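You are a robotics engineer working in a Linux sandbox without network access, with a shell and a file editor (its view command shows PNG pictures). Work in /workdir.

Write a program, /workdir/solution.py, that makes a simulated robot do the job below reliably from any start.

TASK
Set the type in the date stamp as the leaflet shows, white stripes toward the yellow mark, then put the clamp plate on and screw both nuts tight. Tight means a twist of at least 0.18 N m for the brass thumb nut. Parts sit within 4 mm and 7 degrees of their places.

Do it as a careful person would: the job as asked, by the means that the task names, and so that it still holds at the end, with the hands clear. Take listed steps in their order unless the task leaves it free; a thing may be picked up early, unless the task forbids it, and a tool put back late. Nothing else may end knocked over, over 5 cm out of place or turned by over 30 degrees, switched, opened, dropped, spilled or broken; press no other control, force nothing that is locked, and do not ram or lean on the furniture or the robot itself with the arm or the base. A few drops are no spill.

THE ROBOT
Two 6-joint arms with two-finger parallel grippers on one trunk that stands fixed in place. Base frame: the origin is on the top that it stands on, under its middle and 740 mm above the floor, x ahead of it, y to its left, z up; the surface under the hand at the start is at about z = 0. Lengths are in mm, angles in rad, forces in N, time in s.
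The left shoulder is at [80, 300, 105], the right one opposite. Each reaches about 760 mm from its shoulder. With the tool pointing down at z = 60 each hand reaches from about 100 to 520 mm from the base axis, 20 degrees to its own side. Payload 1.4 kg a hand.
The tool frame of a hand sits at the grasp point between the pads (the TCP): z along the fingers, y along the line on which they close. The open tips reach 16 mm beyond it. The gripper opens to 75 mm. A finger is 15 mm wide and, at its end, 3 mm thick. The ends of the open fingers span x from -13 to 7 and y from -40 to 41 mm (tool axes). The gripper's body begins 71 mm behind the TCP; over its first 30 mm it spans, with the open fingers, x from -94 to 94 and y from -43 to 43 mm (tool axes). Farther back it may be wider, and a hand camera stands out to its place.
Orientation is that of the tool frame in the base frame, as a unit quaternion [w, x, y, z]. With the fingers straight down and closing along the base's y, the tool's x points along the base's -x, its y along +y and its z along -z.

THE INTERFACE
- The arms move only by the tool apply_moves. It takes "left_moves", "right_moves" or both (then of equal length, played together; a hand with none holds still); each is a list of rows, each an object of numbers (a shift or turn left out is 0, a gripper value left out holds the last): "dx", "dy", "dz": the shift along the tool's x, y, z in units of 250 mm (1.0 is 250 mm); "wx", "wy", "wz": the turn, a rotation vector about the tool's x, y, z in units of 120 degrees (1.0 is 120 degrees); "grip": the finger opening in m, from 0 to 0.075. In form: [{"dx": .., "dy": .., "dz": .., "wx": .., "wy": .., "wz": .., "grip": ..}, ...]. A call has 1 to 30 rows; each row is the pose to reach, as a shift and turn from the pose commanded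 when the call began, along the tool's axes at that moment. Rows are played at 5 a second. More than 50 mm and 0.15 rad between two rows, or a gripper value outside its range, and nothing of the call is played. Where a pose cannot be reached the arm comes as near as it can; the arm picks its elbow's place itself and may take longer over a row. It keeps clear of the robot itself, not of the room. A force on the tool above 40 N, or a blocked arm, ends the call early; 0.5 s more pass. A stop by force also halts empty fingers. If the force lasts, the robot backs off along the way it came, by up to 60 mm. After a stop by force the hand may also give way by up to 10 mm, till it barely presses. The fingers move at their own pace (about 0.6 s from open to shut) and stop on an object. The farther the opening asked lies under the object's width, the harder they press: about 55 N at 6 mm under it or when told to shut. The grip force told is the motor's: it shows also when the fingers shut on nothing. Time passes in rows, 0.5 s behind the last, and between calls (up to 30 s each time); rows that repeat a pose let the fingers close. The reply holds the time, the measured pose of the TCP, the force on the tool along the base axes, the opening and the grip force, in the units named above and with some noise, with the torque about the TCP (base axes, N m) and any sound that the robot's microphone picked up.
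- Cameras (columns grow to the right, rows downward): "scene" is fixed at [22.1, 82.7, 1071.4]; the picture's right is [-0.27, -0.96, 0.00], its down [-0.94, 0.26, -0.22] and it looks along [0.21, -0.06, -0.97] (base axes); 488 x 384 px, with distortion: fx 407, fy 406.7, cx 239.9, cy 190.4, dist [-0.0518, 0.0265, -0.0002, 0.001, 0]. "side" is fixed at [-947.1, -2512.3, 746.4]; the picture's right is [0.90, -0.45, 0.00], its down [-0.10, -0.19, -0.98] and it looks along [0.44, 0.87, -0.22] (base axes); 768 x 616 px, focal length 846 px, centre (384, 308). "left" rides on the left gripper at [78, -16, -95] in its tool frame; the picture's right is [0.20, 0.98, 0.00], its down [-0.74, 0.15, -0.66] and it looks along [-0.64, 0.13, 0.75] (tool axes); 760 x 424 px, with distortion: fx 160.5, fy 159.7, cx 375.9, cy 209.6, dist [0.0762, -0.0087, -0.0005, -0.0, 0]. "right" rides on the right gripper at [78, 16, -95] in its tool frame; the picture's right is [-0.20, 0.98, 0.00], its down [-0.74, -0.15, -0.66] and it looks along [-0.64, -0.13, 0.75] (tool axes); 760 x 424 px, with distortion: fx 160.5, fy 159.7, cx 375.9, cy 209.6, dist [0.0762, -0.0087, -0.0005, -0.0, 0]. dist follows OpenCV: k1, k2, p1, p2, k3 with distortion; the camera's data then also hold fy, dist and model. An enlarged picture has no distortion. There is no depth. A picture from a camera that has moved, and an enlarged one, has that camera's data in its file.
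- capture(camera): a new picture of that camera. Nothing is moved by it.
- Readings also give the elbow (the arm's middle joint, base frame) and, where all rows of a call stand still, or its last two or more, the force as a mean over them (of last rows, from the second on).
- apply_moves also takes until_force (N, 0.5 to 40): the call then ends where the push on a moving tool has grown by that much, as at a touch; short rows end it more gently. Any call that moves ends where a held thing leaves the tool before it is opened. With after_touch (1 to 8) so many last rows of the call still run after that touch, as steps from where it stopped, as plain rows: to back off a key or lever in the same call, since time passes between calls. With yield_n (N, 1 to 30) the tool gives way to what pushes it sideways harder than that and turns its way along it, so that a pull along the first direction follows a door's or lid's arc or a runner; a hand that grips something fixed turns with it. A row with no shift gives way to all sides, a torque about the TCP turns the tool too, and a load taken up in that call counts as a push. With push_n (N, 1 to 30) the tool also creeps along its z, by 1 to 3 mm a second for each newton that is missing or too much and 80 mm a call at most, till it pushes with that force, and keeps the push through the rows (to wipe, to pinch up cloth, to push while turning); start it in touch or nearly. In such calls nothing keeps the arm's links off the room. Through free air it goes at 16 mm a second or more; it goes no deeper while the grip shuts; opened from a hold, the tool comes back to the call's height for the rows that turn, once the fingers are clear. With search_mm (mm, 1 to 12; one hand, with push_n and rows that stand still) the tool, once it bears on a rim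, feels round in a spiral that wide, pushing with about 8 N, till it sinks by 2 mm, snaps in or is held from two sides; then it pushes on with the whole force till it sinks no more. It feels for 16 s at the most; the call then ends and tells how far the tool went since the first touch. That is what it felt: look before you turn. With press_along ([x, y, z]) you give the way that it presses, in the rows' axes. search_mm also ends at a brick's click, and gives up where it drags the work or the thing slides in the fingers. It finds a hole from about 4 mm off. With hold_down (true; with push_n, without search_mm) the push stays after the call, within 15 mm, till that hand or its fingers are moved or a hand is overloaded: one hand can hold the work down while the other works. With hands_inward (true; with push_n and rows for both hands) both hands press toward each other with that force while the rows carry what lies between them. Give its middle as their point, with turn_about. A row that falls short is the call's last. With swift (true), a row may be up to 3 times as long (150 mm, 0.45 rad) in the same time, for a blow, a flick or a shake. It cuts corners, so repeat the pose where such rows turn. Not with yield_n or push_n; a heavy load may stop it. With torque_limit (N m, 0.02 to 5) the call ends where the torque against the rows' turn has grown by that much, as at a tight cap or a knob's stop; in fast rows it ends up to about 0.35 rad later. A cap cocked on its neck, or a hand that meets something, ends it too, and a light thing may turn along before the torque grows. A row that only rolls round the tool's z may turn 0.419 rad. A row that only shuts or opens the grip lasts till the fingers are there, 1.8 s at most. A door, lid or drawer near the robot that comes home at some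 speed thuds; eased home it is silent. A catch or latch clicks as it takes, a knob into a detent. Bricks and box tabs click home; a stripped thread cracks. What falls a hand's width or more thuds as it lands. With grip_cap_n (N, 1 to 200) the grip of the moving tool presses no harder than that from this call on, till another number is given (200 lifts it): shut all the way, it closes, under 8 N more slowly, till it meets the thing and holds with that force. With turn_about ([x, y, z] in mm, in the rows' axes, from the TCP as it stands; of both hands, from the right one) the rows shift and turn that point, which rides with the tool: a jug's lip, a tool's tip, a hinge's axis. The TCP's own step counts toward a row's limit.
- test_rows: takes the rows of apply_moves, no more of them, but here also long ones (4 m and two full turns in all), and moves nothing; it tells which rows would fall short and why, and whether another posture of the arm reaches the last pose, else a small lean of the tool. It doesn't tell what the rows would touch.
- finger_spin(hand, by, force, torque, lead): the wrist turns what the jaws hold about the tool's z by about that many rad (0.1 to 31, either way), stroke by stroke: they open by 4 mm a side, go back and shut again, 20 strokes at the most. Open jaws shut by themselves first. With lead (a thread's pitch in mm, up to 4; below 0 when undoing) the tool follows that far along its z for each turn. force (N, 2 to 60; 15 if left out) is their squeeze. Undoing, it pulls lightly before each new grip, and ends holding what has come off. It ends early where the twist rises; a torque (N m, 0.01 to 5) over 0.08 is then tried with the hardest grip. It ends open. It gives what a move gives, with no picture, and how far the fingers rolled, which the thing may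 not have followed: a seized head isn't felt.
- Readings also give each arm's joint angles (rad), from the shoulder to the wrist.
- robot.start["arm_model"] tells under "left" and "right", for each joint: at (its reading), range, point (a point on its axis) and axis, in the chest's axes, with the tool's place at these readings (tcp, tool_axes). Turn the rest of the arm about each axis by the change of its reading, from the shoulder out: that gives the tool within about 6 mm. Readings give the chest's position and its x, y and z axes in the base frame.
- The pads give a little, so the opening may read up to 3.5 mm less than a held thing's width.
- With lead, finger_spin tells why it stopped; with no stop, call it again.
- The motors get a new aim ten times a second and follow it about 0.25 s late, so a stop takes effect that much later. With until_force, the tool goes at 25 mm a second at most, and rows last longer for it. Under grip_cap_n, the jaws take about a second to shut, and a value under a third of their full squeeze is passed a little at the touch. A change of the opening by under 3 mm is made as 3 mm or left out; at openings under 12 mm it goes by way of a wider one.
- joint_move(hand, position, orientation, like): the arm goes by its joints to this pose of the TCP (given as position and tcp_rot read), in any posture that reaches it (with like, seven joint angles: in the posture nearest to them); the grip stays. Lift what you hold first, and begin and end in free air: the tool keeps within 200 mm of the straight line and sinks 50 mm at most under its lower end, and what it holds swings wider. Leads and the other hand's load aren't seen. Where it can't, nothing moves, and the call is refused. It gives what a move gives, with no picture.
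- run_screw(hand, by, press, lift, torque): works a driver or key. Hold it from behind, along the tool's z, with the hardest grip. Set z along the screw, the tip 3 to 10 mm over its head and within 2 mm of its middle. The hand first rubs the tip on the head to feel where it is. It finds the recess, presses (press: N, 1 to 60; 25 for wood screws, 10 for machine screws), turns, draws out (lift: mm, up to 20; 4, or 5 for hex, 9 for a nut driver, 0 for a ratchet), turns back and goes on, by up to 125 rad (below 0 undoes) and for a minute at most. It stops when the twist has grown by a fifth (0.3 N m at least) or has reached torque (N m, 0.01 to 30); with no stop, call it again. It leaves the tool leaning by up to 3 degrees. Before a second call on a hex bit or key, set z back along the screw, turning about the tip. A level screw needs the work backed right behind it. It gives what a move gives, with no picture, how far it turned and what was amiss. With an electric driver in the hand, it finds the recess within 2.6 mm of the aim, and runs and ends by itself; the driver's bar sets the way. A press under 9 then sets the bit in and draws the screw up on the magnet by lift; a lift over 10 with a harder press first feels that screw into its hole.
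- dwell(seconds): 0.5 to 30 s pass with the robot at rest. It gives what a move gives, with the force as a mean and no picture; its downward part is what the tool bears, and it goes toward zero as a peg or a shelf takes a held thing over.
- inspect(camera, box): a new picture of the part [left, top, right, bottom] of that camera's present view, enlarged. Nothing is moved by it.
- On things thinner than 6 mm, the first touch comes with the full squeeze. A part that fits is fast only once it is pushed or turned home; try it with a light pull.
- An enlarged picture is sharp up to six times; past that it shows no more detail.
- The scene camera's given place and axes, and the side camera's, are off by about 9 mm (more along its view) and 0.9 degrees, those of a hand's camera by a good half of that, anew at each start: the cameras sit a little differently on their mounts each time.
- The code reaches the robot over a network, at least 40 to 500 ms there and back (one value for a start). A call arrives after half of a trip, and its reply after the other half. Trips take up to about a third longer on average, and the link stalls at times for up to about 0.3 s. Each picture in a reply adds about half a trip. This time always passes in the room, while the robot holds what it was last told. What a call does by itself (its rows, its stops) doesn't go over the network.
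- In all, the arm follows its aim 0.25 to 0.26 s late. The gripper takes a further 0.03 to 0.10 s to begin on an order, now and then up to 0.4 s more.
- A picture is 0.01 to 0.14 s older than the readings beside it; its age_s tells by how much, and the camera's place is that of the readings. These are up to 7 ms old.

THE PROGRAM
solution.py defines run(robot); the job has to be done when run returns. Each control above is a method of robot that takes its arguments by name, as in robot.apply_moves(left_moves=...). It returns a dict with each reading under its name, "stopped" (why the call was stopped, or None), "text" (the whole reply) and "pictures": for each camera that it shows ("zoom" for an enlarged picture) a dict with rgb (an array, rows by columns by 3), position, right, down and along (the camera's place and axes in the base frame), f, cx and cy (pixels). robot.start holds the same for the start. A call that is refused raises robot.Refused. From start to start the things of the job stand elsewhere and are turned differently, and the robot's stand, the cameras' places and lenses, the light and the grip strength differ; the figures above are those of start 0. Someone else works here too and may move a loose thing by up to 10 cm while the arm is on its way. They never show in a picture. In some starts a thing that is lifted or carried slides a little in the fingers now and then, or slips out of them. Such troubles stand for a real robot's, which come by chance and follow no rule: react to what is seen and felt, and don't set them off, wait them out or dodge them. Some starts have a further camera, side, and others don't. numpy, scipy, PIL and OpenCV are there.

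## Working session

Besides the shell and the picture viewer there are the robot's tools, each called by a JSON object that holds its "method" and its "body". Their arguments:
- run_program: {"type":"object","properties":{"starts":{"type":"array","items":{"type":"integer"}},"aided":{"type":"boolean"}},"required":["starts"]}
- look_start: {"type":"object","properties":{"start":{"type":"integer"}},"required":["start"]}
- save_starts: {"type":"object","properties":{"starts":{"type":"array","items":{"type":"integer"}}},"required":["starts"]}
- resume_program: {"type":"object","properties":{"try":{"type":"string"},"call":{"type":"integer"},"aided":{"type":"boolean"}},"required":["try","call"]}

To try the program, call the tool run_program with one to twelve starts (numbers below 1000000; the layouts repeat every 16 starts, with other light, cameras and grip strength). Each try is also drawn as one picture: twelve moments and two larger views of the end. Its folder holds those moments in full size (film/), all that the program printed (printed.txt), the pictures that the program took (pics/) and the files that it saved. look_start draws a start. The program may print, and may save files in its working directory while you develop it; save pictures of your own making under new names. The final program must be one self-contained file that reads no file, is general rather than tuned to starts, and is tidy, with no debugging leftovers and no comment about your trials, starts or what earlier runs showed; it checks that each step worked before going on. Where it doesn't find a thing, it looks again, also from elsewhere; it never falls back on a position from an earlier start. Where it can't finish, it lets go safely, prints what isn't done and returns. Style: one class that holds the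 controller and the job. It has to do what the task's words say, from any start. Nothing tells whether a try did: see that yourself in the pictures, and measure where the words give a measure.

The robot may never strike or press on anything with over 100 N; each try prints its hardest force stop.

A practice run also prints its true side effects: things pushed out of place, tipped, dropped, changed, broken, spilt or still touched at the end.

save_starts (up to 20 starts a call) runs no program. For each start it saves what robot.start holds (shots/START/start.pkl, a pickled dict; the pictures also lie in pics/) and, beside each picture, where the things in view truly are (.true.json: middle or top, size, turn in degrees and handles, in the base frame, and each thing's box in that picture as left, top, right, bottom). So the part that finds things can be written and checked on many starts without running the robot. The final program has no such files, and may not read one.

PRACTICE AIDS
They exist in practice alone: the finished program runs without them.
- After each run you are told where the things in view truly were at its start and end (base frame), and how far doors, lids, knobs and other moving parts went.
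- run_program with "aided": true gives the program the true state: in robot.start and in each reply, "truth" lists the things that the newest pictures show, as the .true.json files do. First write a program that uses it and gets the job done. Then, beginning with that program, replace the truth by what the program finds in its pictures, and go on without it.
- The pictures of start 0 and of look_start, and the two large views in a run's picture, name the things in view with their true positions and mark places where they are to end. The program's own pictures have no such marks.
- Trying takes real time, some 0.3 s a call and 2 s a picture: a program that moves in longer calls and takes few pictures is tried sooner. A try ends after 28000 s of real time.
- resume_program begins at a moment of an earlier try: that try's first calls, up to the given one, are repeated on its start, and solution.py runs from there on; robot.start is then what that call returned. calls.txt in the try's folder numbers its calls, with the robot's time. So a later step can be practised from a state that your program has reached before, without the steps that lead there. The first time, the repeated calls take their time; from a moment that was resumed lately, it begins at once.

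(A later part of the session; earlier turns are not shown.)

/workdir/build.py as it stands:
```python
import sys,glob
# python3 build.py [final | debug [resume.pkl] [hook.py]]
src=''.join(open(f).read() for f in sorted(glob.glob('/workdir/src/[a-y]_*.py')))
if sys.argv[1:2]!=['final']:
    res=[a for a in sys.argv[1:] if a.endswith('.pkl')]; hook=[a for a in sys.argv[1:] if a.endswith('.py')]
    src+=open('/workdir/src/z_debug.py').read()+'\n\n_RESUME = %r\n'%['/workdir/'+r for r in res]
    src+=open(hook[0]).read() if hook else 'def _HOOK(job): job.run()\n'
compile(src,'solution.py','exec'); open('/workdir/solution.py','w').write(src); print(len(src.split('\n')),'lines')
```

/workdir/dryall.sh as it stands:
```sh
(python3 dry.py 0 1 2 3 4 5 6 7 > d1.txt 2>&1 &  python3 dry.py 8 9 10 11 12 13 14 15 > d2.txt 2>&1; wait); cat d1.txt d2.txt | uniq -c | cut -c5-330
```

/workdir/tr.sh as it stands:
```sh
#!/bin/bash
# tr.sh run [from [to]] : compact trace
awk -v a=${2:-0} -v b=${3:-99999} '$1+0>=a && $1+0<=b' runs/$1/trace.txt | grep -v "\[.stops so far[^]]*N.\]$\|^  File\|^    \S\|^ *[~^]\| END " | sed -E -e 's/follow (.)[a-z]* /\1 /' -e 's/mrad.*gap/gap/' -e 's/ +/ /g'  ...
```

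{"method": "resume_program", "body": {"try": "066_start172", "call": 467}}

```text
start 172: the program ran to its end; ended at 1090 s after 206 calls; force stops 0; side effects: none; picture: runs/067_start172/film.png
truly, at the start (base frame, mm): type holder middle [116.0, -144.0, 24.0], turned 172.0 degrees; red word block middle [150.0, -6.0, 17.0], turned 123.0 degrees; red day block middle [168.0, -221.0, 17.0], turned 119.0 degrees; red month block middle [135.0, 120.0, 17.0], turned 163.0 degrees; red year block middle [235.0, -321.0, 17.0], turned -62.0 degrees; blue word block middle [345.0, -209.0, 17.0], turned -148.0 degrees; blue day block middle [316.0, 261.0, 17.0], turned -150.0 degrees; blue month block middle [203.0, 108.0, 17.0], turned 71.0 degrees; blue year block middle [228.0, 457.0, 17.0], turned -54.0 degrees; clamp plate middle [281.0, 87.0, 4.0], turned 82.0 degrees; brass thumb nut middle [390.0, 326.0, 7.0], turned -111.0 degrees; brass thumb nut middle [284.0, -128.0, 7.0], turned 15.0 degrees; date stamp leaflet middle [529.0, 50.0, 133.0], turned -90.0 degrees
truly, at the end (base frame, mm): type holder middle [116.0, -146.0, 24.0], turned 172.0 degrees; red word block middle [73.0, -156.0, 37.0], turned 172.0 degrees; red day block middle [105.0, -160.0, 37.0], turned 172.0 degrees; red month block middle [128.0, -163.0, 37.0], turned 172.0 degrees; red year block middle [160.0, -167.0, 37.0], turned 172.0 degrees; blue word block middle [76.0, -126.0, 37.0], turned 172.0 degrees; blue day block middle [108.0, -130.0, 37.0], turned 172.0 degrees; blue month block middle [132.0, -133.0, 37.0], turned 172.0 degrees; blue year block middle [164.0, -138.0, 37.0], turned 172.0 degrees; clamp plate middle [114.0, -146.0, 34.0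], turned -8.0 degrees; brass thumb nut middle [13.0, -132.0, 45.0], turned 78.0 degrees; brass thumb nut middle [219.0, -160.0, 45.0], turned -164.0 degrees; date stamp leaflet middle [529.0, 50.0, 133.0], turned -90.0 degrees
The type is set and both nuts are tight.
sim 1090 s, wall 638 s, 206 calls
```

```bash
cd /workdir && W=170 ./tr.sh 067_start172 | grep -E "RELAY|PRINT|plan|identify|> (pick|set_down|shove|start_nut|tighten)|REPLY|stud|hold " | head -50; python3 build.py; awk 'length>100' src/[a-d]*.py; bash dryall.sh 2>&1 | tail -20 | cut -c1-200
```

```text
 23 p17 699.2 identify brass [ 111. -111. 12.] None None None
 24 p18 699.2 identify brass [152. 95. 12.] nut 2 [149.4 88.4 12.8 -69.6 57.2 9.8] 0
 24 p18 699.2 plan nut 2 ('left', array([ -6.3, -6.3, 15. , -138.5, -57.4, -61.7]), 26)
 24 p18 699.2 > pick nut 2
 26 p19 713.1 identify brass [151. 91. 12.] None None None
 26 p19 713.1 identify brass [ 95. -86. 12.] None None None
 28 p20 715.1 identify brass [153. 95. 12.] None None None
 28 p20 715.1 identify brass [165. -84. 12.] None None None
 35 p21 722.9 hold [ -7. -7. 14.4 -138.7 -57.5 -61.4]
 35 p21 722.9 plan nut 2 {'seated': np.False_, 'place': array([151.5, -19.1, 1.9, -16.1, -12.4, 163.9])}
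 35 p21 722.9 > set_down left
 38 p22 737.1 hold [ -7. -7. 14.7 -138.5 -57.4 -61.6]
 42 p22 742.7 plan nut 2 ('right', array([ -1.8, -1.8, 18.7, -161.3, -66.8, -17. ]), 26)
 42 p22 742.7 > pick nut 2
 45 p23 748.8 identify brass [153. -17. 12.] nut 2 [154.5 -17.3 0.1 0. 0. 164.6] 0
 47 p24 750.7 identify brass [153. -20. 12.] nut 2 [154.2 -17.9 0.1 0. 0. 164.6] 0
 49 p25 752.7 identify brass [152. -17. 12.] nut 2 [154.1 -17.8 0.1 0. 0. 164.6] 0
 55 p26 759.6 hold [ -2.2 -2.3 18.4 -161.6 -66.6 -16.4]
 55 p26 759.6 plan nut 2 {'seated': np.True_, 'place': array([104., 0., 38., 0., 0., 150.])}
 55 p26 759.6 > start_nut right
 59 p28 769.9 hold [ -2.2 -2.3 18.5 -161.7 -66.6 -16.3]
 60 p29 769.9 fit stud right sup 1.00 share 0.59 surp 0.5 [-0.5 -0.6 0.3 -0.1 -0.1 -0. ]
 60 p29 769.9 fit stud right sup 1.00 share 0.58 surp 6.4 [-3. -0.6 0.1 -0.1 -0. -0.1]
 60 p29 769.9 fit stud right sup 1.00 share 0.58 surp 7.0 [-1.7 -2.7 0.1 -0. -0. -0.2]
 60 p29 769.9 fit stud right sup 1.00 share 0.59 surp 5.2 [ 0.7 -2.8 0.3 -0. -0.1 -0.1]
 60 p29 769.9 fit stud right sup 1.00 share 0.59 surp 3.0 [ 2. -0.7 0.4 -0.1 -0.1 -0. ]
 60 p29 769.9 fit stud right sup 1.00 share 0.59 surp 2.4 [ 0.7 1.5 0.4 -0.1 -0.1 0.1]
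 60 p29 769.9 fit stud right sup 1.00 share 0.58 surp 4.0 [-1.7 1.5 0.2 -0.1 -0.1 0. ]
 60 p29 769.9 look right stud True [104. 0. 0. 0. 0. 0.] facing 0
 62 p30 772.7 fit stud right sup 1.00 share 0.59 surp 0.8 [-0.8 -0.4 0.3 -0.1 -0. -0.2]
 62 p30 772.7 fit stud right sup 1.00 share 0.57 surp 9.1 [-3.3 -0.1 -0.5 0. 0.2 -0.6]
 62 p30 772.7 fit stud right None
 62 p30 772.7 fit stud right sup 1.00 share 1.00 surp 12.9 [ 0.5 -2.7 1.1 -0.1 -0.2 -0.3]
 62 p30 772.7 fit stud right sup 1.00 share 0.61 surp 2.8 [ 1.7 -0.6 1. -0.2 -0.2 0.2]
 62 p30 772.7 fit stud right sup 1.00 share 0.58 surp 8.3 [ 0.5 1.9 0. -0. 0. 0.4]
 62 p30 772.7 fit stud right sup 1.00 share 0.57 surp 12.9 [-2.1 2.2 -0.7 0.1 0.2 -0. ]
 62 p30 772.7 look right stud True [104. 0. 0. 0. 0. 0.] facing 0
 71 p32 784.7 > tighten nut 2
 186 p55 1061.4 REPLY apply_moves ['stopped in row 13 (left hand): the torque grew by the amount asked; the commanded pose is now the measured one']
 206 p58 1089.6 PRINT The type is set and both nuts are tight.
2353 lines
  1 The type is set and both nuts are tight.
  1 6 sim 388 cpu 13 16 redday:l0 redmon:l0 redyea:l24 redyea:l0 redwor:l0 blueda:l0 bluemo:l0 blueye:l0 bluewo:l11 clampp:l0 nut1:l0 l27/0 l35/0 nut2:l0 l27/0 l35/0
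  1 The type is set and both nuts are tight.
  1 7 sim 456 cpu 24 21 redday:r0 redmon:l24 redyea:l24 redwor:r42 redwor:r0 blueda:l11 bluemo:r12 bluemo:r11 blueye:l42 blueye:r11 bluewo:r0 clampp:r0 PUSH:l60 [-39. -93.   0.] PUSH:r55 [-14. -70.   
  1 The type is set and both nuts are tight.
  1 8 sim 436 cpu 15 19 redday:r11 redday:l0 redmon:l0 redyea:l0 redyea:l0 redwor:l0 blueda:l11 bluemo:l0 blueye:l24 blueye:l0 bluewo:l0 bluewo:l0 clampp:l0 nut1:l0 l27/0 l35/0 nut2:l0 l13/0 l31/18
  1 The type is set and both nuts are tight.
  1 9 sim 399 cpu 17 18 redday:l12 redmon:l24 redmon:l0 redyea:r0 redyea:l0 redwor:l0 blueda:l0 bluemo:l11 blueye:l42 blueye:l0 bluewo:l0 clampp:l0 nut1:l0 l27/0 l35/0 nut2:l0 l13/0 l31/18
  1 The type is set and both nuts are tight.
  1 10 sim 347 cpu 7 16 redday:l0 redmon:l0 redyea:l0 redwor:l11 blueda:l24 blueda:l0 bluemo:l0 blueye:l11 bluewo:l0 clampp:l0 nut1:l0 l27/0 l35/0 nut2:l0 l27/0 l36/0
  1 The type is set and both nuts are tight.
  1 11 sim 405 cpu 14 18 redday:r42 redday:l0 redmon:l0 redyea:r11 redyea:l0 redwor:l0 blueda:l0 bluemo:l0 blueye:l0 bluewo:r0 bluewo:l0 clampp:l0 nut1:l0 l27/0 l35/0 nut2:l0 l27/0 l35/0
  1 The type is set and both nuts are tight.
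  1 12 sim 362 cpu 9 15 redday:r11 redmon:r0 redyea:r0 redwor:r0 blueda:l0 bluemo:l0 blueye:l0 bluewo:r0 clampp:l0 nut1:l12 l14/11 l15/11 nut2:r0 r27/0 r36/0
  1 The type is set and both nuts are tight.
  1 13 sim 383 cpu 14 16 redday:l0 redmon:l0 redmon:l0 redyea:l0 redwor:l0 blueda:l0 bluemo:l0 blueye:l0 bluewo:l0 clampp:l0 nut1:l0 l27/0 l35/0 nut2:l11 l27/12 l36/0
  1 The type is set and both nuts are tight.
  1 14 sim 422 cpu 21 18 redday:l24 redday:l0 redmon:l0 redyea:l0 redwor:l12 blueda:l42 blueda:l0 bluemo:r11 bluemo:l0 blueye:l0 bluewo:l0 clampp:l0 nut1:l24 l27/24 l35/0 nut2:l0 l27/0 l35/0
  1 The type is set and both nuts are tight.
  1 15 sim 367 cpu 7 16 redday:l0 redmon:l0 redyea:l0 redwor:l0 blueda:l0 bluemo:l0 blueye:l42 blueye:l0 bluewo:l11 clampp:l0 nut1:l0 l27/0 l36/0 nut2:l0 l27/0 l35/0
```

```bash
cd /workdir && python3 build.py && cp -r src snap/src_068
```

```text
2353 lines
```

{"method": "run_program", "body": {"starts": [184,185,186,187,188,189,190,191,192,193,194,195]}}

```text
start 184: the program ran to its end; ended at 926 s after 728 calls; force stops 0; side effects: none; picture: runs/068_start184/film.png
truly, at the start (base frame, mm): type holder middle [252.0, 220.0, 24.0], turned -178.0 degrees; red word block middle [345.0, 345.0, 17.0], turned -37.0 degrees; red day block middle [269.0, -150.0, 17.0], turned -23.0 degrees; red month block middle [339.0, 415.0, 17.0], turned 143.0 degrees; red year block middle [413.0, 317.0, 17.0], turned -19.0 degrees; blue word block middle [145.0, 26.0, 17.0], turned -90.0 degrees; blue day block middle [536.0, 379.0, 17.0], turned -167.0 degrees; blue month block middle [194.0, -31.0, 17.0], turned 152.0 degrees; blue year block middle [588.0, 426.0, 17.0], turned -28.0 degrees; clamp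 plate middle [441.0, 57.0, 4.0], turned 46.0 degrees; brass thumb nut middle [527.0, 290.0, 7.0], turned -5.0 degrees; brass thumb nut middle [293.0, 16.0, 7.0], turned -46.0 degrees; date stamp leaflet middle [551.0, -56.0, 133.0], turned -135.0 degrees
truly, at the end (base frame, mm): type holder middle [257.0, 205.0, 24.0], turned -179.0 degrees; red word block middle [215.0, 189.0, 37.0], turned -179.0 degrees; red day block middle [249.0, 190.0, 37.0], turned -179.0 degrees; red month block middle [273.0, 190.0, 37.0], turned -180.0 degrees; red year block middle [305.0, 191.0, 37.0], turned -179.0 degrees; blue word block middle [214.0, 219.0, 37.0], turned -179.0 degrees; blue day block middle [247.0, 220.0, 37.0], turned -179.0 degrees; blue month block middle [271.0, 220.0, 37.0], turned -179.0 degrees; blue year block middle [303.0, 221.0, 37.0], turned -179.0 degrees; clamp plate middle [256.0, 205.0, 34.0], turned -179.0 degrees; brass thumb nut middle [153.0, 204.0, 45.0], turned 129.0 degrees; brass thumb nut middle [361.0, 206.0, 45.0], turned 175.0 degrees; date stamp leaflet middle [551.0, -56.0, 133.0], turned -135.0 degrees
The type is set and both nuts are tight.
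sim 926 s, wall 1980 s, 728 calls

start 185: the program ran to its end; ended at 845 s after 640 calls; force stops 0; side effects: none; picture: runs/068_start185/film.png
truly, at the start (base frame, mm): type holder middle [239.0, 195.0, 24.0], turned 171.0 degrees; red word block middle [407.0, 290.0, 17.0], turned 118.0 degrees; red day block middle [516.0, 106.0, 17.0], turned -95.0 degrees; red month block middle [579.0, 315.0, 17.0], turned 27.0 degrees; red year block middle [307.0, -41.0, 17.0], turned -63.0 degrees; blue word block middle [145.0, -122.0, 17.0], turned -23.0 degrees; blue day block middle [445.0, 327.0, 17.0], turned 71.0 degrees; blue month block middle [272.0, -83.0, 17.0], turned 94.0 degrees; blue year block middle [660.0, 355.0, 17.0], turned -71.0 degrees; clamp plate middle [412.0, 111.0, 4.0], turned -127.0 degrees; brass thumb nut middle [522.0, 226.0, 7.0], turned 13.0 degrees; brass thumb nut middle [152.0, 52.0, 7.0], turned 21.0 degrees; date stamp leaflet middle [551.0, -56.0, 133.0], turned -135.0 degrees
truly, at the end (base frame, mm): type holder middle [246.0, 176.0, 24.0], turned 170.0 degrees; red word block middle [202.0, 169.0, 37.0], turned 170.0 degrees; red day block middle [234.0, 164.0, 37.0], turned 170.0 degrees; red month block middle [258.0, 159.0, 37.0], turned 170.0 degrees; red year block middle [289.0, 154.0, 37.0], turned 170.0 degrees; blue word block middle [208.0, 198.0, 37.0], turned 170.0 degrees; blue day block middle [240.0, 193.0, 37.0], turned 170.0 degrees; blue month block middle [263.0, 189.0, 37.0], turned 170.0 degrees; blue year block middle [295.0, 183.0, 37.0], turned 170.0 degrees; clamp plate middle [247.0, 177.0, 34.0], turned -10.0 degrees; brass thumb nut middle [143.0, 194.0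, 45.0], turned 132.0 degrees; brass thumb nut middle [348.0, 159.0, 45.0], turned 103.0 degrees; date stamp leaflet middle [551.0, -56.0, 133.0], turned -135.0 degrees
The type is set and both nuts are tight.
sim 845 s, wall 1880 s, 640 calls

start 186: the program ran to its end; ended at 811 s after 567 calls; force stops 0; side effects: none; picture: runs/068_start186/film.png
truly, at the start (base frame, mm): type holder middle [264.0, 221.0, 24.0], turned 50.0 degrees; red word block middle [554.0, 233.0, 17.0], turned 2.0 degrees; red day block middle [304.0, 111.0, 17.0], turned 35.0 degrees; red month block middle [421.0, 265.0, 17.0], turned -147.0 degrees; red year block middle [382.0, 333.0, 17.0], turned 17.0 degrees; blue word block middle [214.0, 25.0, 17.0], turned 72.0 degrees; blue day block middle [605.0, 275.0, 17.0], turned 11.0 degrees; blue month block middle [162.0, 68.0, 17.0], turned -74.0 degrees; blue year block middle [478.0, 456.0, 17.0], turned 49.0 degrees; clamp plate middle [433.0, 122.0, 4.0], turned 41.0 degrees; brass thumb nut middle [444.0, 372.0, 7.0], turned -178.0 degrees; brass thumb nut middle [172.0, -30.0, 7.0], turned 164.0 degrees; date stamp leaflet middle [506.0, -30.0, 133.0], turned -135.0 degrees
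truly, at the end (base frame, mm): type holder middle [264.0, 221.0, 24.0], turned 50.0 degrees; red word block middle [279.0, 261.0, 37.0], turned 50.0 degrees; red day block middle [258.0, 236.0, 37.0], turned 50.0 degrees; red month block middle [243.0, 219.0, 37.0], turned 50.0 degrees; red year block middle [222.0, 194.0, 37.0], turned 50.0 degrees; blue word block middle [302.0, 243.0, 37.0], turned 50.0 degrees; blue day block middle [281.0, 218.0, 37.0], turned 50.0 degrees; blue month block middle [267.0, 200.0, 37.0], turned 50.0 degrees; blue year block middle [246.0, 175.0, 37.0], turned 50.0 degrees; clamp plate middle [265.0, 221.0, 34.0], turned 50.0 degrees; brass thumb nut middle [198.0, 141.0, 45.0], turned -48.0 degrees; brass thumb nut middle [331.0, 301.0, 45.0], turned -134.0 degrees; date stamp leaflet middle [506.0, -30.0, 133.0], turned -135.0 degrees
The type is set and both nuts are tight.
sim 811 s, wall 1723 s, 567 calls

start 187: the program ran to its end; ended at 810 s after 604 calls; force stops 0; side effects: none; picture: runs/068_start187/film.png
truly, at the start (base frame, mm): type holder middle [319.0, 165.0, 24.0], turned -91.0 degrees; red word block middle [299.0, 436.0, 17.0], turned -69.0 degrees; red day block middle [564.0, -104.0, 17.0], turned 165.0 degrees; red month block middle [350.0, 510.0, 17.0], turned 149.0 degrees; red year block middle [486.0, -47.0, 17.0], turned -132.0 degrees; blue word block middle [207.0, -209.0, 17.0], turned -113.0 degrees; blue day block middle [414.0, 340.0, 17.0], turned 74.0 degrees; blue month block middle [407.0, 8.0, 17.0], turned -143.0 degrees; blue year block middle [183.0, 207.0, 17.0], turned -14.0 degrees; clamp plate middle [417.0, 180.0, 4.0], turned 83.0 degrees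; brass thumb nut middle [230.0, 123.0, 7.0], turned 42.0 degrees; brass thumb nut middle [493.0, 212.0, 7.0], turned 117.0 degrees; date stamp leaflet middle [629.0, 150.0, 133.0], turned -90.0 degrees
truly, at the end (base frame, mm): type holder middle [318.0, 165.0, 24.0], turned -91.0 degrees; red word block middle [332.0, 124.0, 37.0], turned -91.0 degrees; red day block middle [333.0, 157.0, 37.0], turned -91.0 degrees; red month block middle [333.0, 180.0, 37.0], turned -91.0 degrees; red year block middle [334.0, 212.0, 37.0], turned -91.0 degrees; blue word block middle [302.0, 125.0, 37.0], turned -91.0 degrees; blue day block middle [303.0, 157.0, 37.0], turned -91.0 degrees; blue month block middle [304.0, 181.0, 37.0], turned -91.0 degrees; blue year block middle [304.0, 213.0, 37.0], turned -91.0 degrees; clamp plate middle [318.0, 164.0, 34.0], turned -91.0 degrees; brass thumb nut middle [316.0, 61.0, 45.0], turned -159.0 degrees; brass thumb nut middle [321.0, 269.0, 45.0], turned -46.0 degrees; date stamp leaflet middle [629.0, 150.0, 133.0], turned -90.0 degrees
Trouble: the blue day block isn't where it was.
The type is set and both nuts are tight.
sim 810 s, wall 1714 s, 604 calls

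start 188: the program ran to its end; ended at 947 s after 590 calls; force stops 0; side effects: none; picture: runs/068_start188/film.png
truly, at the start (base frame, mm): type holder middle [116.0, -144.0, 24.0], turned 172.0 degrees; red word block middle [150.0, -6.0, 17.0], turned 123.0 degrees; red day block middle [168.0, -221.0, 17.0], turned 119.0 degrees; red month block middle [135.0, 120.0, 17.0], turned 163.0 degrees; red year block middle [235.0, -321.0, 17.0], turned -62.0 degrees; blue word block middle [345.0, -209.0, 17.0], turned -148.0 degrees; blue day block middle [316.0, 261.0, 17.0], turned -150.0 degrees; blue month block middle [203.0, 108.0, 17.0], turned 71.0 degrees; blue year block middle [228.0, 457.0, 17.0], turned -54.0 degrees; clamp plate middle [281.0, 87.0, 4.0], turned 82.0 degrees; brass thumb nut middle [390.0, 326.0, 7.0], turned -111.0 degrees; brass thumb nut middle [284.0, -128.0, 7.0], turned 15.0 degrees; date stamp leaflet middle [529.0, 50.0, 133.0], turned -90.0 degrees
truly, at the end (base frame, mm): type holder middle [116.0, -144.0, 24.0], turned 172.0 degrees; red word block middle [74.0, -153.0, 37.0], turned 172.0 degrees; red day block middle [106.0, -158.0, 37.0], turned 172.0 degrees; red month block middle [129.0, -161.0, 37.0], turned 172.0 degrees; red year block middle [161.0, -166.0, 37.0], turned 172.0 degrees; blue word block middle [78.0, -124.0, 37.0], turned 172.0 degrees; blue day block middle [110.0, -129.0, 37.0], turned 172.0 degrees; blue month block middle [133.0, -132.0, 37.0], turned 172.0 degrees; blue year block middle [165.0, -136.0, 37.0], turned 172.0 degrees; clamp plate middle [117.0, -145.0, 34.0], turned -8.0 degrees; brass thumb nut middle [13.0, -130.0, 45.0], turned 110.0 degrees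; brass thumb nut middle [219.0, -159.0, 45.0], turned 31.0 degrees; date stamp leaflet middle [529.0, 50.0, 133.0], turned -90.0 degrees
The type is set and both nuts are tight.
sim 947 s, wall 1969 s, 590 calls

start 189: the program ran to its end; ended at 941 s after 557 calls; force stops 0; side effects: none; picture: runs/068_start189/film.png
truly, at the start (base frame, mm): type holder middle [258.0, 166.0, 24.0], turned -135.0 degrees; red word block middle [451.0, 472.0, 17.0], turned -43.0 degrees; red day block middle [448.0, 143.0, 17.0], turned 43.0 degrees; red month block middle [198.0, 364.0, 17.0], turned -168.0 degrees; red year block middle [141.0, 59.0, 17.0], turned 164.0 degrees; blue word block middle [162.0, -107.0, 17.0], turned 89.0 degrees; blue day block middle [348.0, 366.0, 17.0], turned 101.0 degrees; blue month block middle [287.0, -17.0, 17.0], turned -113.0 degrees; blue year block middle [392.0, 292.0, 17.0], turned 133.0 degrees; clamp plate middle [301.0, 94.0, 4.0], turned -133.0 degrees; brass thumb nut middle [430.0, 196.0, 7.0], turned -24.0 degrees; brass thumb nut middle [36.0, 88.0, 7.0], turned 59.0 degrees; date stamp leaflet middle [480.0, -56.0, 133.0], turned -135.0 degrees
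truly, at the end (base frame, mm): type holder middle [258.0, 166.0, 24.0], turned -135.0 degrees; red word block middle [240.0, 126.0, 37.0], turned -135.0 degrees; red day block middle [263.0, 149.0, 37.0], turned -135.0 degrees; red month block middle [280.0, 166.0, 37.0], turned -135.0 degrees; red year block middle [303.0, 188.0, 37.0], turned -135.0 degrees; blue word block middle [219.0, 147.0, 37.0], turned -135.0 degrees; blue day block middle [242.0, 170.0, 37.0], turned -135.0 degrees; blue month block middle [259.0, 187.0, 37.0], turned -135.0 degrees; blue year block middle [281.0, 210.0, 37.0], turned -135.0 degrees; clamp plate middle [258.0, 166.0, 34.0], turned -135.0 degrees; brass thumb nut middle [332.0, 239.0, 45.0], turned -40.0 degrees; brass thumb nut middle [185.0, 92.0, 45.0], turned 94.0 degrees; date stamp leaflet middle [480.0, -56.0, 133.0], turned -135.0 degrees
The type is set and both nuts are tight.
sim 940 s, wall 1952 s, 557 calls

start 190: the program ran to its end; ended at 1038 s after 606 calls; force stops 0; side effects: none; picture: runs/068_start190/film.png
truly, at the start (base frame, mm): type holder middle [329.0, 166.0, 24.0], turned -135.0 degrees; red word block middle [474.0, 499.0, 17.0], turned -97.0 degrees; red day block middle [169.0, 245.0, 17.0], turned -35.0 degrees; red month block middle [438.0, 341.0, 17.0], turned -10.0 degrees; red year block middle [115.0, 121.0, 17.0], turned 54.0 degrees; blue word block middle [239.0, -74.0, 17.0], turned -125.0 degrees; blue day block middle [655.0, 198.0, 17.0], turned 113.0 degrees; blue month block middle [264.0, -224.0, 17.0], turned -110.0 degrees; blue year block middle [270.0, 394.0, 17.0], turned -39.0 degrees; clamp plate middle [372.0, 88.0, 4.0],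 turned -137.0 degrees; brass thumb nut middle [604.0, 442.0, 7.0], turned -95.0 degrees; brass thumb nut middle [313.0, 274.0, 7.0], turned 135.0 degrees; date stamp leaflet middle [486.0, -55.0, 133.0], turned -127.0 degrees
truly, at the end (base frame, mm): type holder middle [329.0, 166.0, 24.0], turned -135.0 degrees; red word block middle [310.0, 127.0, 37.0], turned -135.0 degrees; red day block middle [333.0, 150.0, 37.0], turned -135.0 degrees; red month block middle [350.0, 166.0, 37.0], turned -135.0 degrees; red year block middle [372.0, 189.0, 37.0], turned -135.0 degrees; blue word block middle [289.0, 148.0, 37.0], turned -135.0 degrees; blue day block middle [312.0, 171.0, 37.0], turned -135.0 degrees; blue month block middle [329.0, 188.0, 37.0], turned -135.0 degrees; blue year block middle [351.0, 211.0, 37.0], turned -135.0 degrees; clamp plate middle [329.0, 168.0, 34.0], turned -135.0 degrees; brass thumb nut middle [402.0, 240.0, 45.0], turned -44.0 degrees; brass thumb nut middle [255.0, 93.0, 45.0], turned -108.0 degrees; date stamp leaflet middle [486.0, -55.0, 133.0], turned -127.0 degrees
Trouble: the blue day block has been moved.
Trouble: the blue day block wasn't gripped as planned.
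Trouble: a pose is out of the left arm's reach.
Trouble: a pose is out of the left arm's reach.
Trouble: the left arm stopped short.
Trouble: the left arm stopped short.
The type is set and both nuts are tight.
sim 1038 s, wall 1945 s, 606 calls

start 191: the program ran to its end; ended at 823 s after 559 calls; force stops 0; side effects: none; picture: runs/068_start191/film.png
truly, at the start (base frame, mm): type holder middle [294.0, 296.0, 24.0], turned -65.0 degrees; red word block middle [483.0, 168.0, 17.0], turned 37.0 degrees; red day block middle [111.0, -100.0, 17.0], turned -27.0 degrees; red month block middle [414.0, 351.0, 17.0], turned 51.0 degrees; red year block middle [89.0, 140.0, 17.0], turned 142.0 degrees; blue word block middle [268.0, 83.0, 17.0], turned 135.0 degrees; blue day block middle [460.0, 314.0, 17.0], turned -85.0 degrees; blue month block middle [217.0, 222.0, 17.0], turned 76.0 degrees; blue year block middle [676.0, 283.0, 17.0], turned 94.0 degrees; clamp plate middle [329.0, 24.0, 4.0], turned -127.0 degrees; brass thumb nut middle [508.0, 235.0, 7.0], turned -58.0 degrees; brass thumb nut middle [201.0, 55.0, 7.0], turned -67.0 degrees; date stamp leaflet middle [480.0, -57.0, 133.0], turned -136.0 degrees
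truly, at the end (base frame, mm): type holder middle [295.0, 297.0, 24.0], turned -65.0 degrees; red word block middle [325.0, 266.0, 37.0], turned -65.0 degrees; red day block middle [311.0, 296.0, 37.0], turned -65.0 degrees; red month block middle [301.0, 317.0, 37.0], turned -65.0 degrees; red year block middle [288.0, 346.0, 37.0], turned -65.0 degrees; blue word block middle [298.0, 252.0, 37.0], turned -65.0 degrees; blue day block middle [284.0, 282.0, 37.0], turned -65.0 degrees; blue month block middle [274.0, 303.0, 37.0], turned -65.0 degrees; blue year block middle [261.0, 332.0, 37.0], turned -65.0 degrees; clamp plate middle [295.0, 295.0, 34.0], turned 115.0 degrees; brass thumb nut middle [339.0, 202.0, 45.0], turned 128.0 degrees; brass thumb nut middle [251.0, 391.0, 45.0], turned 13.0 degrees; date stamp leaflet middle [480.0, -57.0, 133.0], turned -136.0 degrees
Trouble: a pose is out of the left arm's reach.
The type is set and both nuts are tight.
sim 822 s, wall 1759 s, 559 calls

start 192: the program ran to its end; ended at 832 s after 599 calls; force stops 0; side effects: none; picture: runs/068_start192/film.png
truly, at the start (base frame, mm): type holder middle [228.0, -118.0, 24.0], turned 6.0 degrees; red word block middle [346.0, 195.0, 17.0], turned -168.0 degrees; red day block middle [154.0, -296.0, 17.0], turned -116.0 degrees; red month block middle [467.0, 222.0, 17.0], turned -11.0 degrees; red year block middle [442.0, -394.0, 17.0], turned 132.0 degrees; blue word block middle [388.0, -358.0, 17.0], turned 81.0 degrees; blue day block middle [137.0, -32.0, 17.0], turned 34.0 degrees; blue month block middle [208.0, -363.0, 17.0], turned -119.0 degrees; blue year block middle [339.0, 28.0, 17.0], turned -135.0 degrees;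 clamp plate middle [427.0, -133.0, 4.0], turned -85.0 degrees; brass thumb nut middle [239.0, -22.0, 7.0], turned 37.0 degrees; brass thumb nut middle [299.0, -377.0, 7.0], turned 62.0 degrees; date stamp leaflet middle [603.0, -245.0, 133.0], turned -89.0 degrees
truly, at the end (base frame, mm): type holder middle [229.0, -118.0, 24.0], turned 6.0 degrees; red word block middle [268.0, -99.0, 37.0], turned 6.0 degrees; red day block middle [236.0, -103.0, 37.0], turned 6.0 degrees; red month block middle [212.0, -105.0, 37.0], turned 6.0 degrees; red year block middle [181.0, -108.0, 37.0], turned 6.0 degrees; blue word block middle [270.0, -129.0, 37.0], turned 6.0 degrees; blue day block middle [238.0, -133.0, 37.0], turned 6.0 degrees; blue month block middle [215.0, -135.0, 37.0], turned 6.0 degrees; blue year block middle [183.0, -138.0, 37.0], turned 6.0 degrees; clamp plate middle [229.0, -117.0, 34.0], turned -174.0 degrees; brass thumb nut middle [332.0, -107.0, 45.0], turned 9.0 degrees; brass thumb nut middle [125.0, -129.0, 45.0], turned 167.0 degrees; date stamp leaflet middle [603.0, -245.0, 133.0], turned -89.0 degrees
Trouble: the blue month block isn't where it was.
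The type is set and both nuts are tight.
sim 832 s, wall 1762 s, 599 calls

start 193: the program ran to its end; ended at 877 s after 600 calls; force stops 0; side effects: none; picture: runs/068_start193/film.png
truly, at the start (base frame, mm): type holder middle [214.0, -59.0, 24.0], turned -4.0 degrees; red word block middle [299.0, -159.0, 17.0], turned -122.0 degrees; red day block middle [301.0, -211.0, 17.0], turned -173.0 degrees; red month block middle [359.0, 27.0, 17.0], turned -131.0 degrees; red year block middle [393.0, -255.0, 17.0], turned -23.0 degrees; blue word block middle [424.0, -343.0, 17.0], turned -167.0 degrees; blue day block middle [206.0, 204.0, 17.0], turned -26.0 degrees; blue month block middle [306.0, -273.0, 17.0], turned -3.0 degrees; blue year block middle [152.0, 58.0, 17.0], turned -90.0 degrees; clamp plate middle [452.0, 30.0, 4.0], turned -103.0 degrees; brass thumb nut middle [351.0, 209.0, 7.0], turned 105.0 degrees; brass thumb nut middle [352.0, -181.0, 7.0], turned -179.0 degrees; date stamp leaflet middle [629.0, -50.0, 133.0], turned -90.0 degrees
truly, at the end (base frame, mm): type holder middle [214.0, -61.0, 24.0], turned -3.0 degrees; red word block middle [257.0, -48.0, 37.0], turned -3.0 degrees; red day block middle [223.0, -46.0, 37.0], turned -3.0 degrees; red month block middle [199.0, -45.0, 37.0], turned -3.0 degrees; red year block middle [167.0, -43.0, 37.0], turned -3.0 degrees; blue word block middle [254.0, -77.0, 37.0], turned -3.0 degrees; blue day block middle [221.0, -76.0, 37.0], turned -3.0 degrees; blue month block middle [198.0, -75.0, 37.0], turned -3.0 degrees; blue year block middle [166.0, -73.0, 37.0], turned -3.0 degrees; clamp plate middle [214.0, -61.0, 34.0], turned 177.0 degrees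; brass thumb nut middle [318.0, -66.0, 45.0], turned 83.0 degrees; brass thumb nut middle [110.0, -55.0, 45.0], turned 153.0 degrees; date stamp leaflet middle [629.0, -50.0, 133.0], turned -90.0 degrees
The type is set and both nuts are tight.
sim 876 s, wall 1893 s, 600 calls

start 194: the program ran to its end; ended at 937 s after 622 calls; force stops 0; side effects: none; picture: runs/068_start194/film.png
truly, at the start (base frame, mm): type holder middle [317.0, 164.0, 24.0], turned -137.0 degrees; red word block middle [428.0, 401.0, 17.0], turned -67.0 degrees; red day block middle [276.0, -31.0, 17.0], turned 98.0 degrees; red month block middle [245.0, 226.0, 17.0], turned 117.0 degrees; red year block middle [78.0, -110.0, 17.0], turned 161.0 degrees; blue word block middle [157.0, 34.0, 17.0], turned -109.0 degrees; blue day block middle [675.0, 311.0, 17.0], turned -40.0 degrees; blue month block middle [242.0, -106.0, 17.0], turned -16.0 degrees; blue year block middle [549.0, 342.0, 17.0], turned -140.0 degrees; clamp plate middle [405.0, 80.0, 4.0], turned 65.0 degrees; brass thumb nut middle [482.0, 258.0, 7.0], turned 69.0 degrees; brass thumb nut middle [86.0, -37.0, 7.0], turned 28.0 degrees; date stamp leaflet middle [528.0, -63.0, 133.0], turned -133.0 degrees
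truly, at the end (base frame, mm): type holder middle [316.0, 164.0, 24.0], turned -137.0 degrees; red word block middle [296.0, 125.0, 37.0], turned -138.0 degrees; red day block middle [321.0, 147.0, 37.0], turned -137.0 degrees; red month block middle [338.0, 164.0, 37.0], turned -137.0 degrees; red year block middle [362.0, 185.0, 37.0], turned -137.0 degrees; blue word block middle [277.0, 147.0, 37.0], turned -137.0 degrees; blue day block middle [300.0, 169.0, 37.0], turned -137.0 degrees; blue month block middle [318.0, 185.0, 37.0], turned -137.0 degrees; blue year block middle [341.0, 207.0, 37.0], turned -137.0 degrees; clamp plate middle [318.0, 164.0, 34.0], turned 43.0 degrees; brass thumb nut middle [392.0, 235.0, 45.0], turned -111.0 degrees; brass thumb nut middle [240.0, 93.0, 45.0], turned 61.0 degrees; date stamp leaflet middle [528.0, -63.0, 133.0], turned -133.0 degrees
Trouble: the red month block isn't where it was.
Trouble: the blue word block isn't where it was.
The type is set and both nuts are tight.
sim 937 s, wall 1897 s, 622 calls

start 195: the program ran to its end; ended at 926 s after 658 calls; force stops 0; side effects: none; picture: runs/068_start195/film.png
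truly, at the start (base frame, mm): type holder middle [297.0, 127.0, 24.0], turned 99.0 degrees; red word block middle [583.0, -64.0, 17.0], turned -137.0 degrees; red day block middle [127.0, 75.0, 17.0], turned -154.0 degrees; red month block middle [505.0, -55.0, 17.0], turned -148.0 degrees; red year block middle [486.0, -5.0, 17.0], turned 143.0 degrees; blue word block middle [468.0, 103.0, 17.0], turned 99.0 degrees; blue day block middle [331.0, -36.0, 17.0], turned 157.0 degrees; blue month block middle [33.0, 81.0, 17.0], turned 108.0 degrees; blue year block middle [676.0, 32.0, 17.0], turned 144.0 degrees; clamp plate middle [345.0, -118.0, 4.0], turned 175.0 degrees; brass thumb nut middle [524.0, -174.0, 7.0], turned -98.0 degrees; brass thumb nut middle [-7.0, -152.0, 7.0], turned -97.0 degrees; date stamp leaflet middle [374.0, -349.0, 133.0], turned -179.0 degrees
truly, at the end (base frame, mm): type holder middle [297.0, 127.0, 24.0], turned 99.0 degrees; red word block middle [276.0, 165.0, 37.0], turned 99.0 degrees; red day block middle [281.0, 133.0, 37.0], turned 99.0 degrees; red month block middle [285.0, 110.0, 37.0], turned 99.0 degrees; red year block middle [290.0, 78.0, 37.0], turned 99.0 degrees; blue word block middle [305.0, 170.0, 37.0], turned 99.0 degrees; blue day block middle [310.0, 138.0, 37.0], turned 99.0 degrees; blue month block middle [314.0, 115.0, 37.0], turned 99.0 degrees; blue year block middle [319.0, 83.0, 37.0], turned 99.0 degrees; clamp plate middle [297.0, 128.0, 34.0], turned 99.0 degrees; brass thumb nut middle [313.0, 24.0, 45.0], turned 140.0 degrees; brass thumb nut middle [281.0, 230.0, 45.0], turned -31.0 degrees; date stamp leaflet middle [374.0, -349.0, 133.0], turned -179.0 degrees
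Trouble: the right arm stopped short.
Trouble: there is no room to take the nut 2.
The type is set and both nuts are tight.
sim 926 s, wall 1896 s, 658 calls
```

```bash
cd /workdir && for s in 190 191 195; do echo == $s; W=220 ./tr.sh 068_start$s | grep -B3 -E "PRINT Trouble" | grep -v "  fit" | cut -c1-230; done; grep -h "heard" runs/068_start*/trace.txt | cut -c1-160 | head
```

```text
== 190
 177 p80 222.7 fit blue day left sup 0.81 share 1.00 surp 5.5 [-2.3 0.1 7.6 0.1 1.3 -2.7]
 177 p80 222.7 identify blue [651. 218. 12.] blue day [651.9 217.1 -0. 0.3 -0.1 115. ] 0
 177 p80 222.7 look left blue day True [651.9 217.1 -0. 0.3 -0.1 115. ] facing 0
 177 p80 222.7 PRINT Trouble: the blue day has been moved.
--
 189 p83 241.5 settle left [ 0.8 -1.2 -0.2] [ 0.2 0.2 -0.2] lag [ 4. -7. -13. 2. -7. 6.]
 190 p83 242.8 grip left 0 16.5
 191 p83 244.1 grip left 30 30.5
 191 p83 244.1 PRINT Trouble: the blue day wasn't gripped as planned.
--
 196 p84 254.4 fit blue day left sup 0.76 share 0.92 surp 1.5 [-1. 0.3 2.5 -0.4 0.4 -3. ]
 196 p84 254.4 identify blue [644. 217. 12.] blue day [643.7 218.3 -0. 0.2 -0. 123.1] 1.0
 196 p84 254.4 look left blue day True [643.7 218.3 -0. 0.2 -0. 123.1] facing 1.0
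 196 p84 254.4 PRINT Trouble: a pose is out of the left arm's reach.
--
 375 p134 510.6 fit nut 1 left sup 0.44 share 1.00 surp 2.1 [-4.6 0.3 -2. 5.3 -0.1 -0. ]
 375 p134 510.6 identify brass [590. 464. 12.] nut 1 [586.9 466.6 0.1 -0. 0. -0. ] 0
 375 p134 510.6 look left nut 1 True [586.9 466.6 0.1 -0. 0. -0. ] facing 0
 375 p134 510.6 PRINT Trouble: a pose is out of the left arm's reach.
 375 p134 510.6 > recover left
 376 p134 513.5 REPLY apply_moves ["left hand out of reach, approached as far as the arm can: row 1 (row 1: the arm can't take that pose from this posture; short by 0.0 mm and 0.087 rad)"]
 376 p134 513.5 PRINT Trouble: the left arm stopped short.
 376 p134 513.5 > recover left
 377 p134 514.7 grip left 53.5 53.5
 378 p134 516.4 PRINT Trouble: the left arm stopped short.
== 191
 243 p102 244.2 l [163.3 130.9 31.6] err [-0.1 1. -1.9] gap 35.0 F [0.9, -2.3, 1.9] M -0.01
 244 p102 245.3 l [166.1 129. 30.1] err [-1.4 -1. 2.9] gap 35.0 F [-4.5, -1.9, 8.1] M -0.11
 245 p102 246.6 grip left 48.0 48.0
 245 p102 246.6 PRINT Trouble: a pose is out of the left arm's reach.
== 195
 409 p152 428.4 grip right 0 24.6
 410 p152 429.4 r [ 526.4 -162.2 23.1] err [-1.3 -1. -3.6] gap 24.6 F [-8.3, -2.3, -2.0] M 0.03
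 411 p152 431.1 REPLY apply_moves ['stopped in row 3 (right hand): the held thing left the tool; the commanded pose is now the measured one']
 411 p152 431.1 PRINT Trouble: the right arm stopped short.
--
 539 p182 677.9 fit nut 2 left sup 0.49 share 1.00 surp 1.2 [ 1.3 0.6 -0.8 0.3 0.1 0. ]
 539 p182 677.9 identify brass [ -5. -155. 12.] nut 2 [ -2.7 -154.1 0. 0. 0. 0. ] 0
 539 p182 677.9 look left nut 2 True [ -2.7 -154.1 0. 0. 0. 0. ] facing 0
 539 p182 677.9 PRINT Trouble: there is no room to take the nut 2.
```

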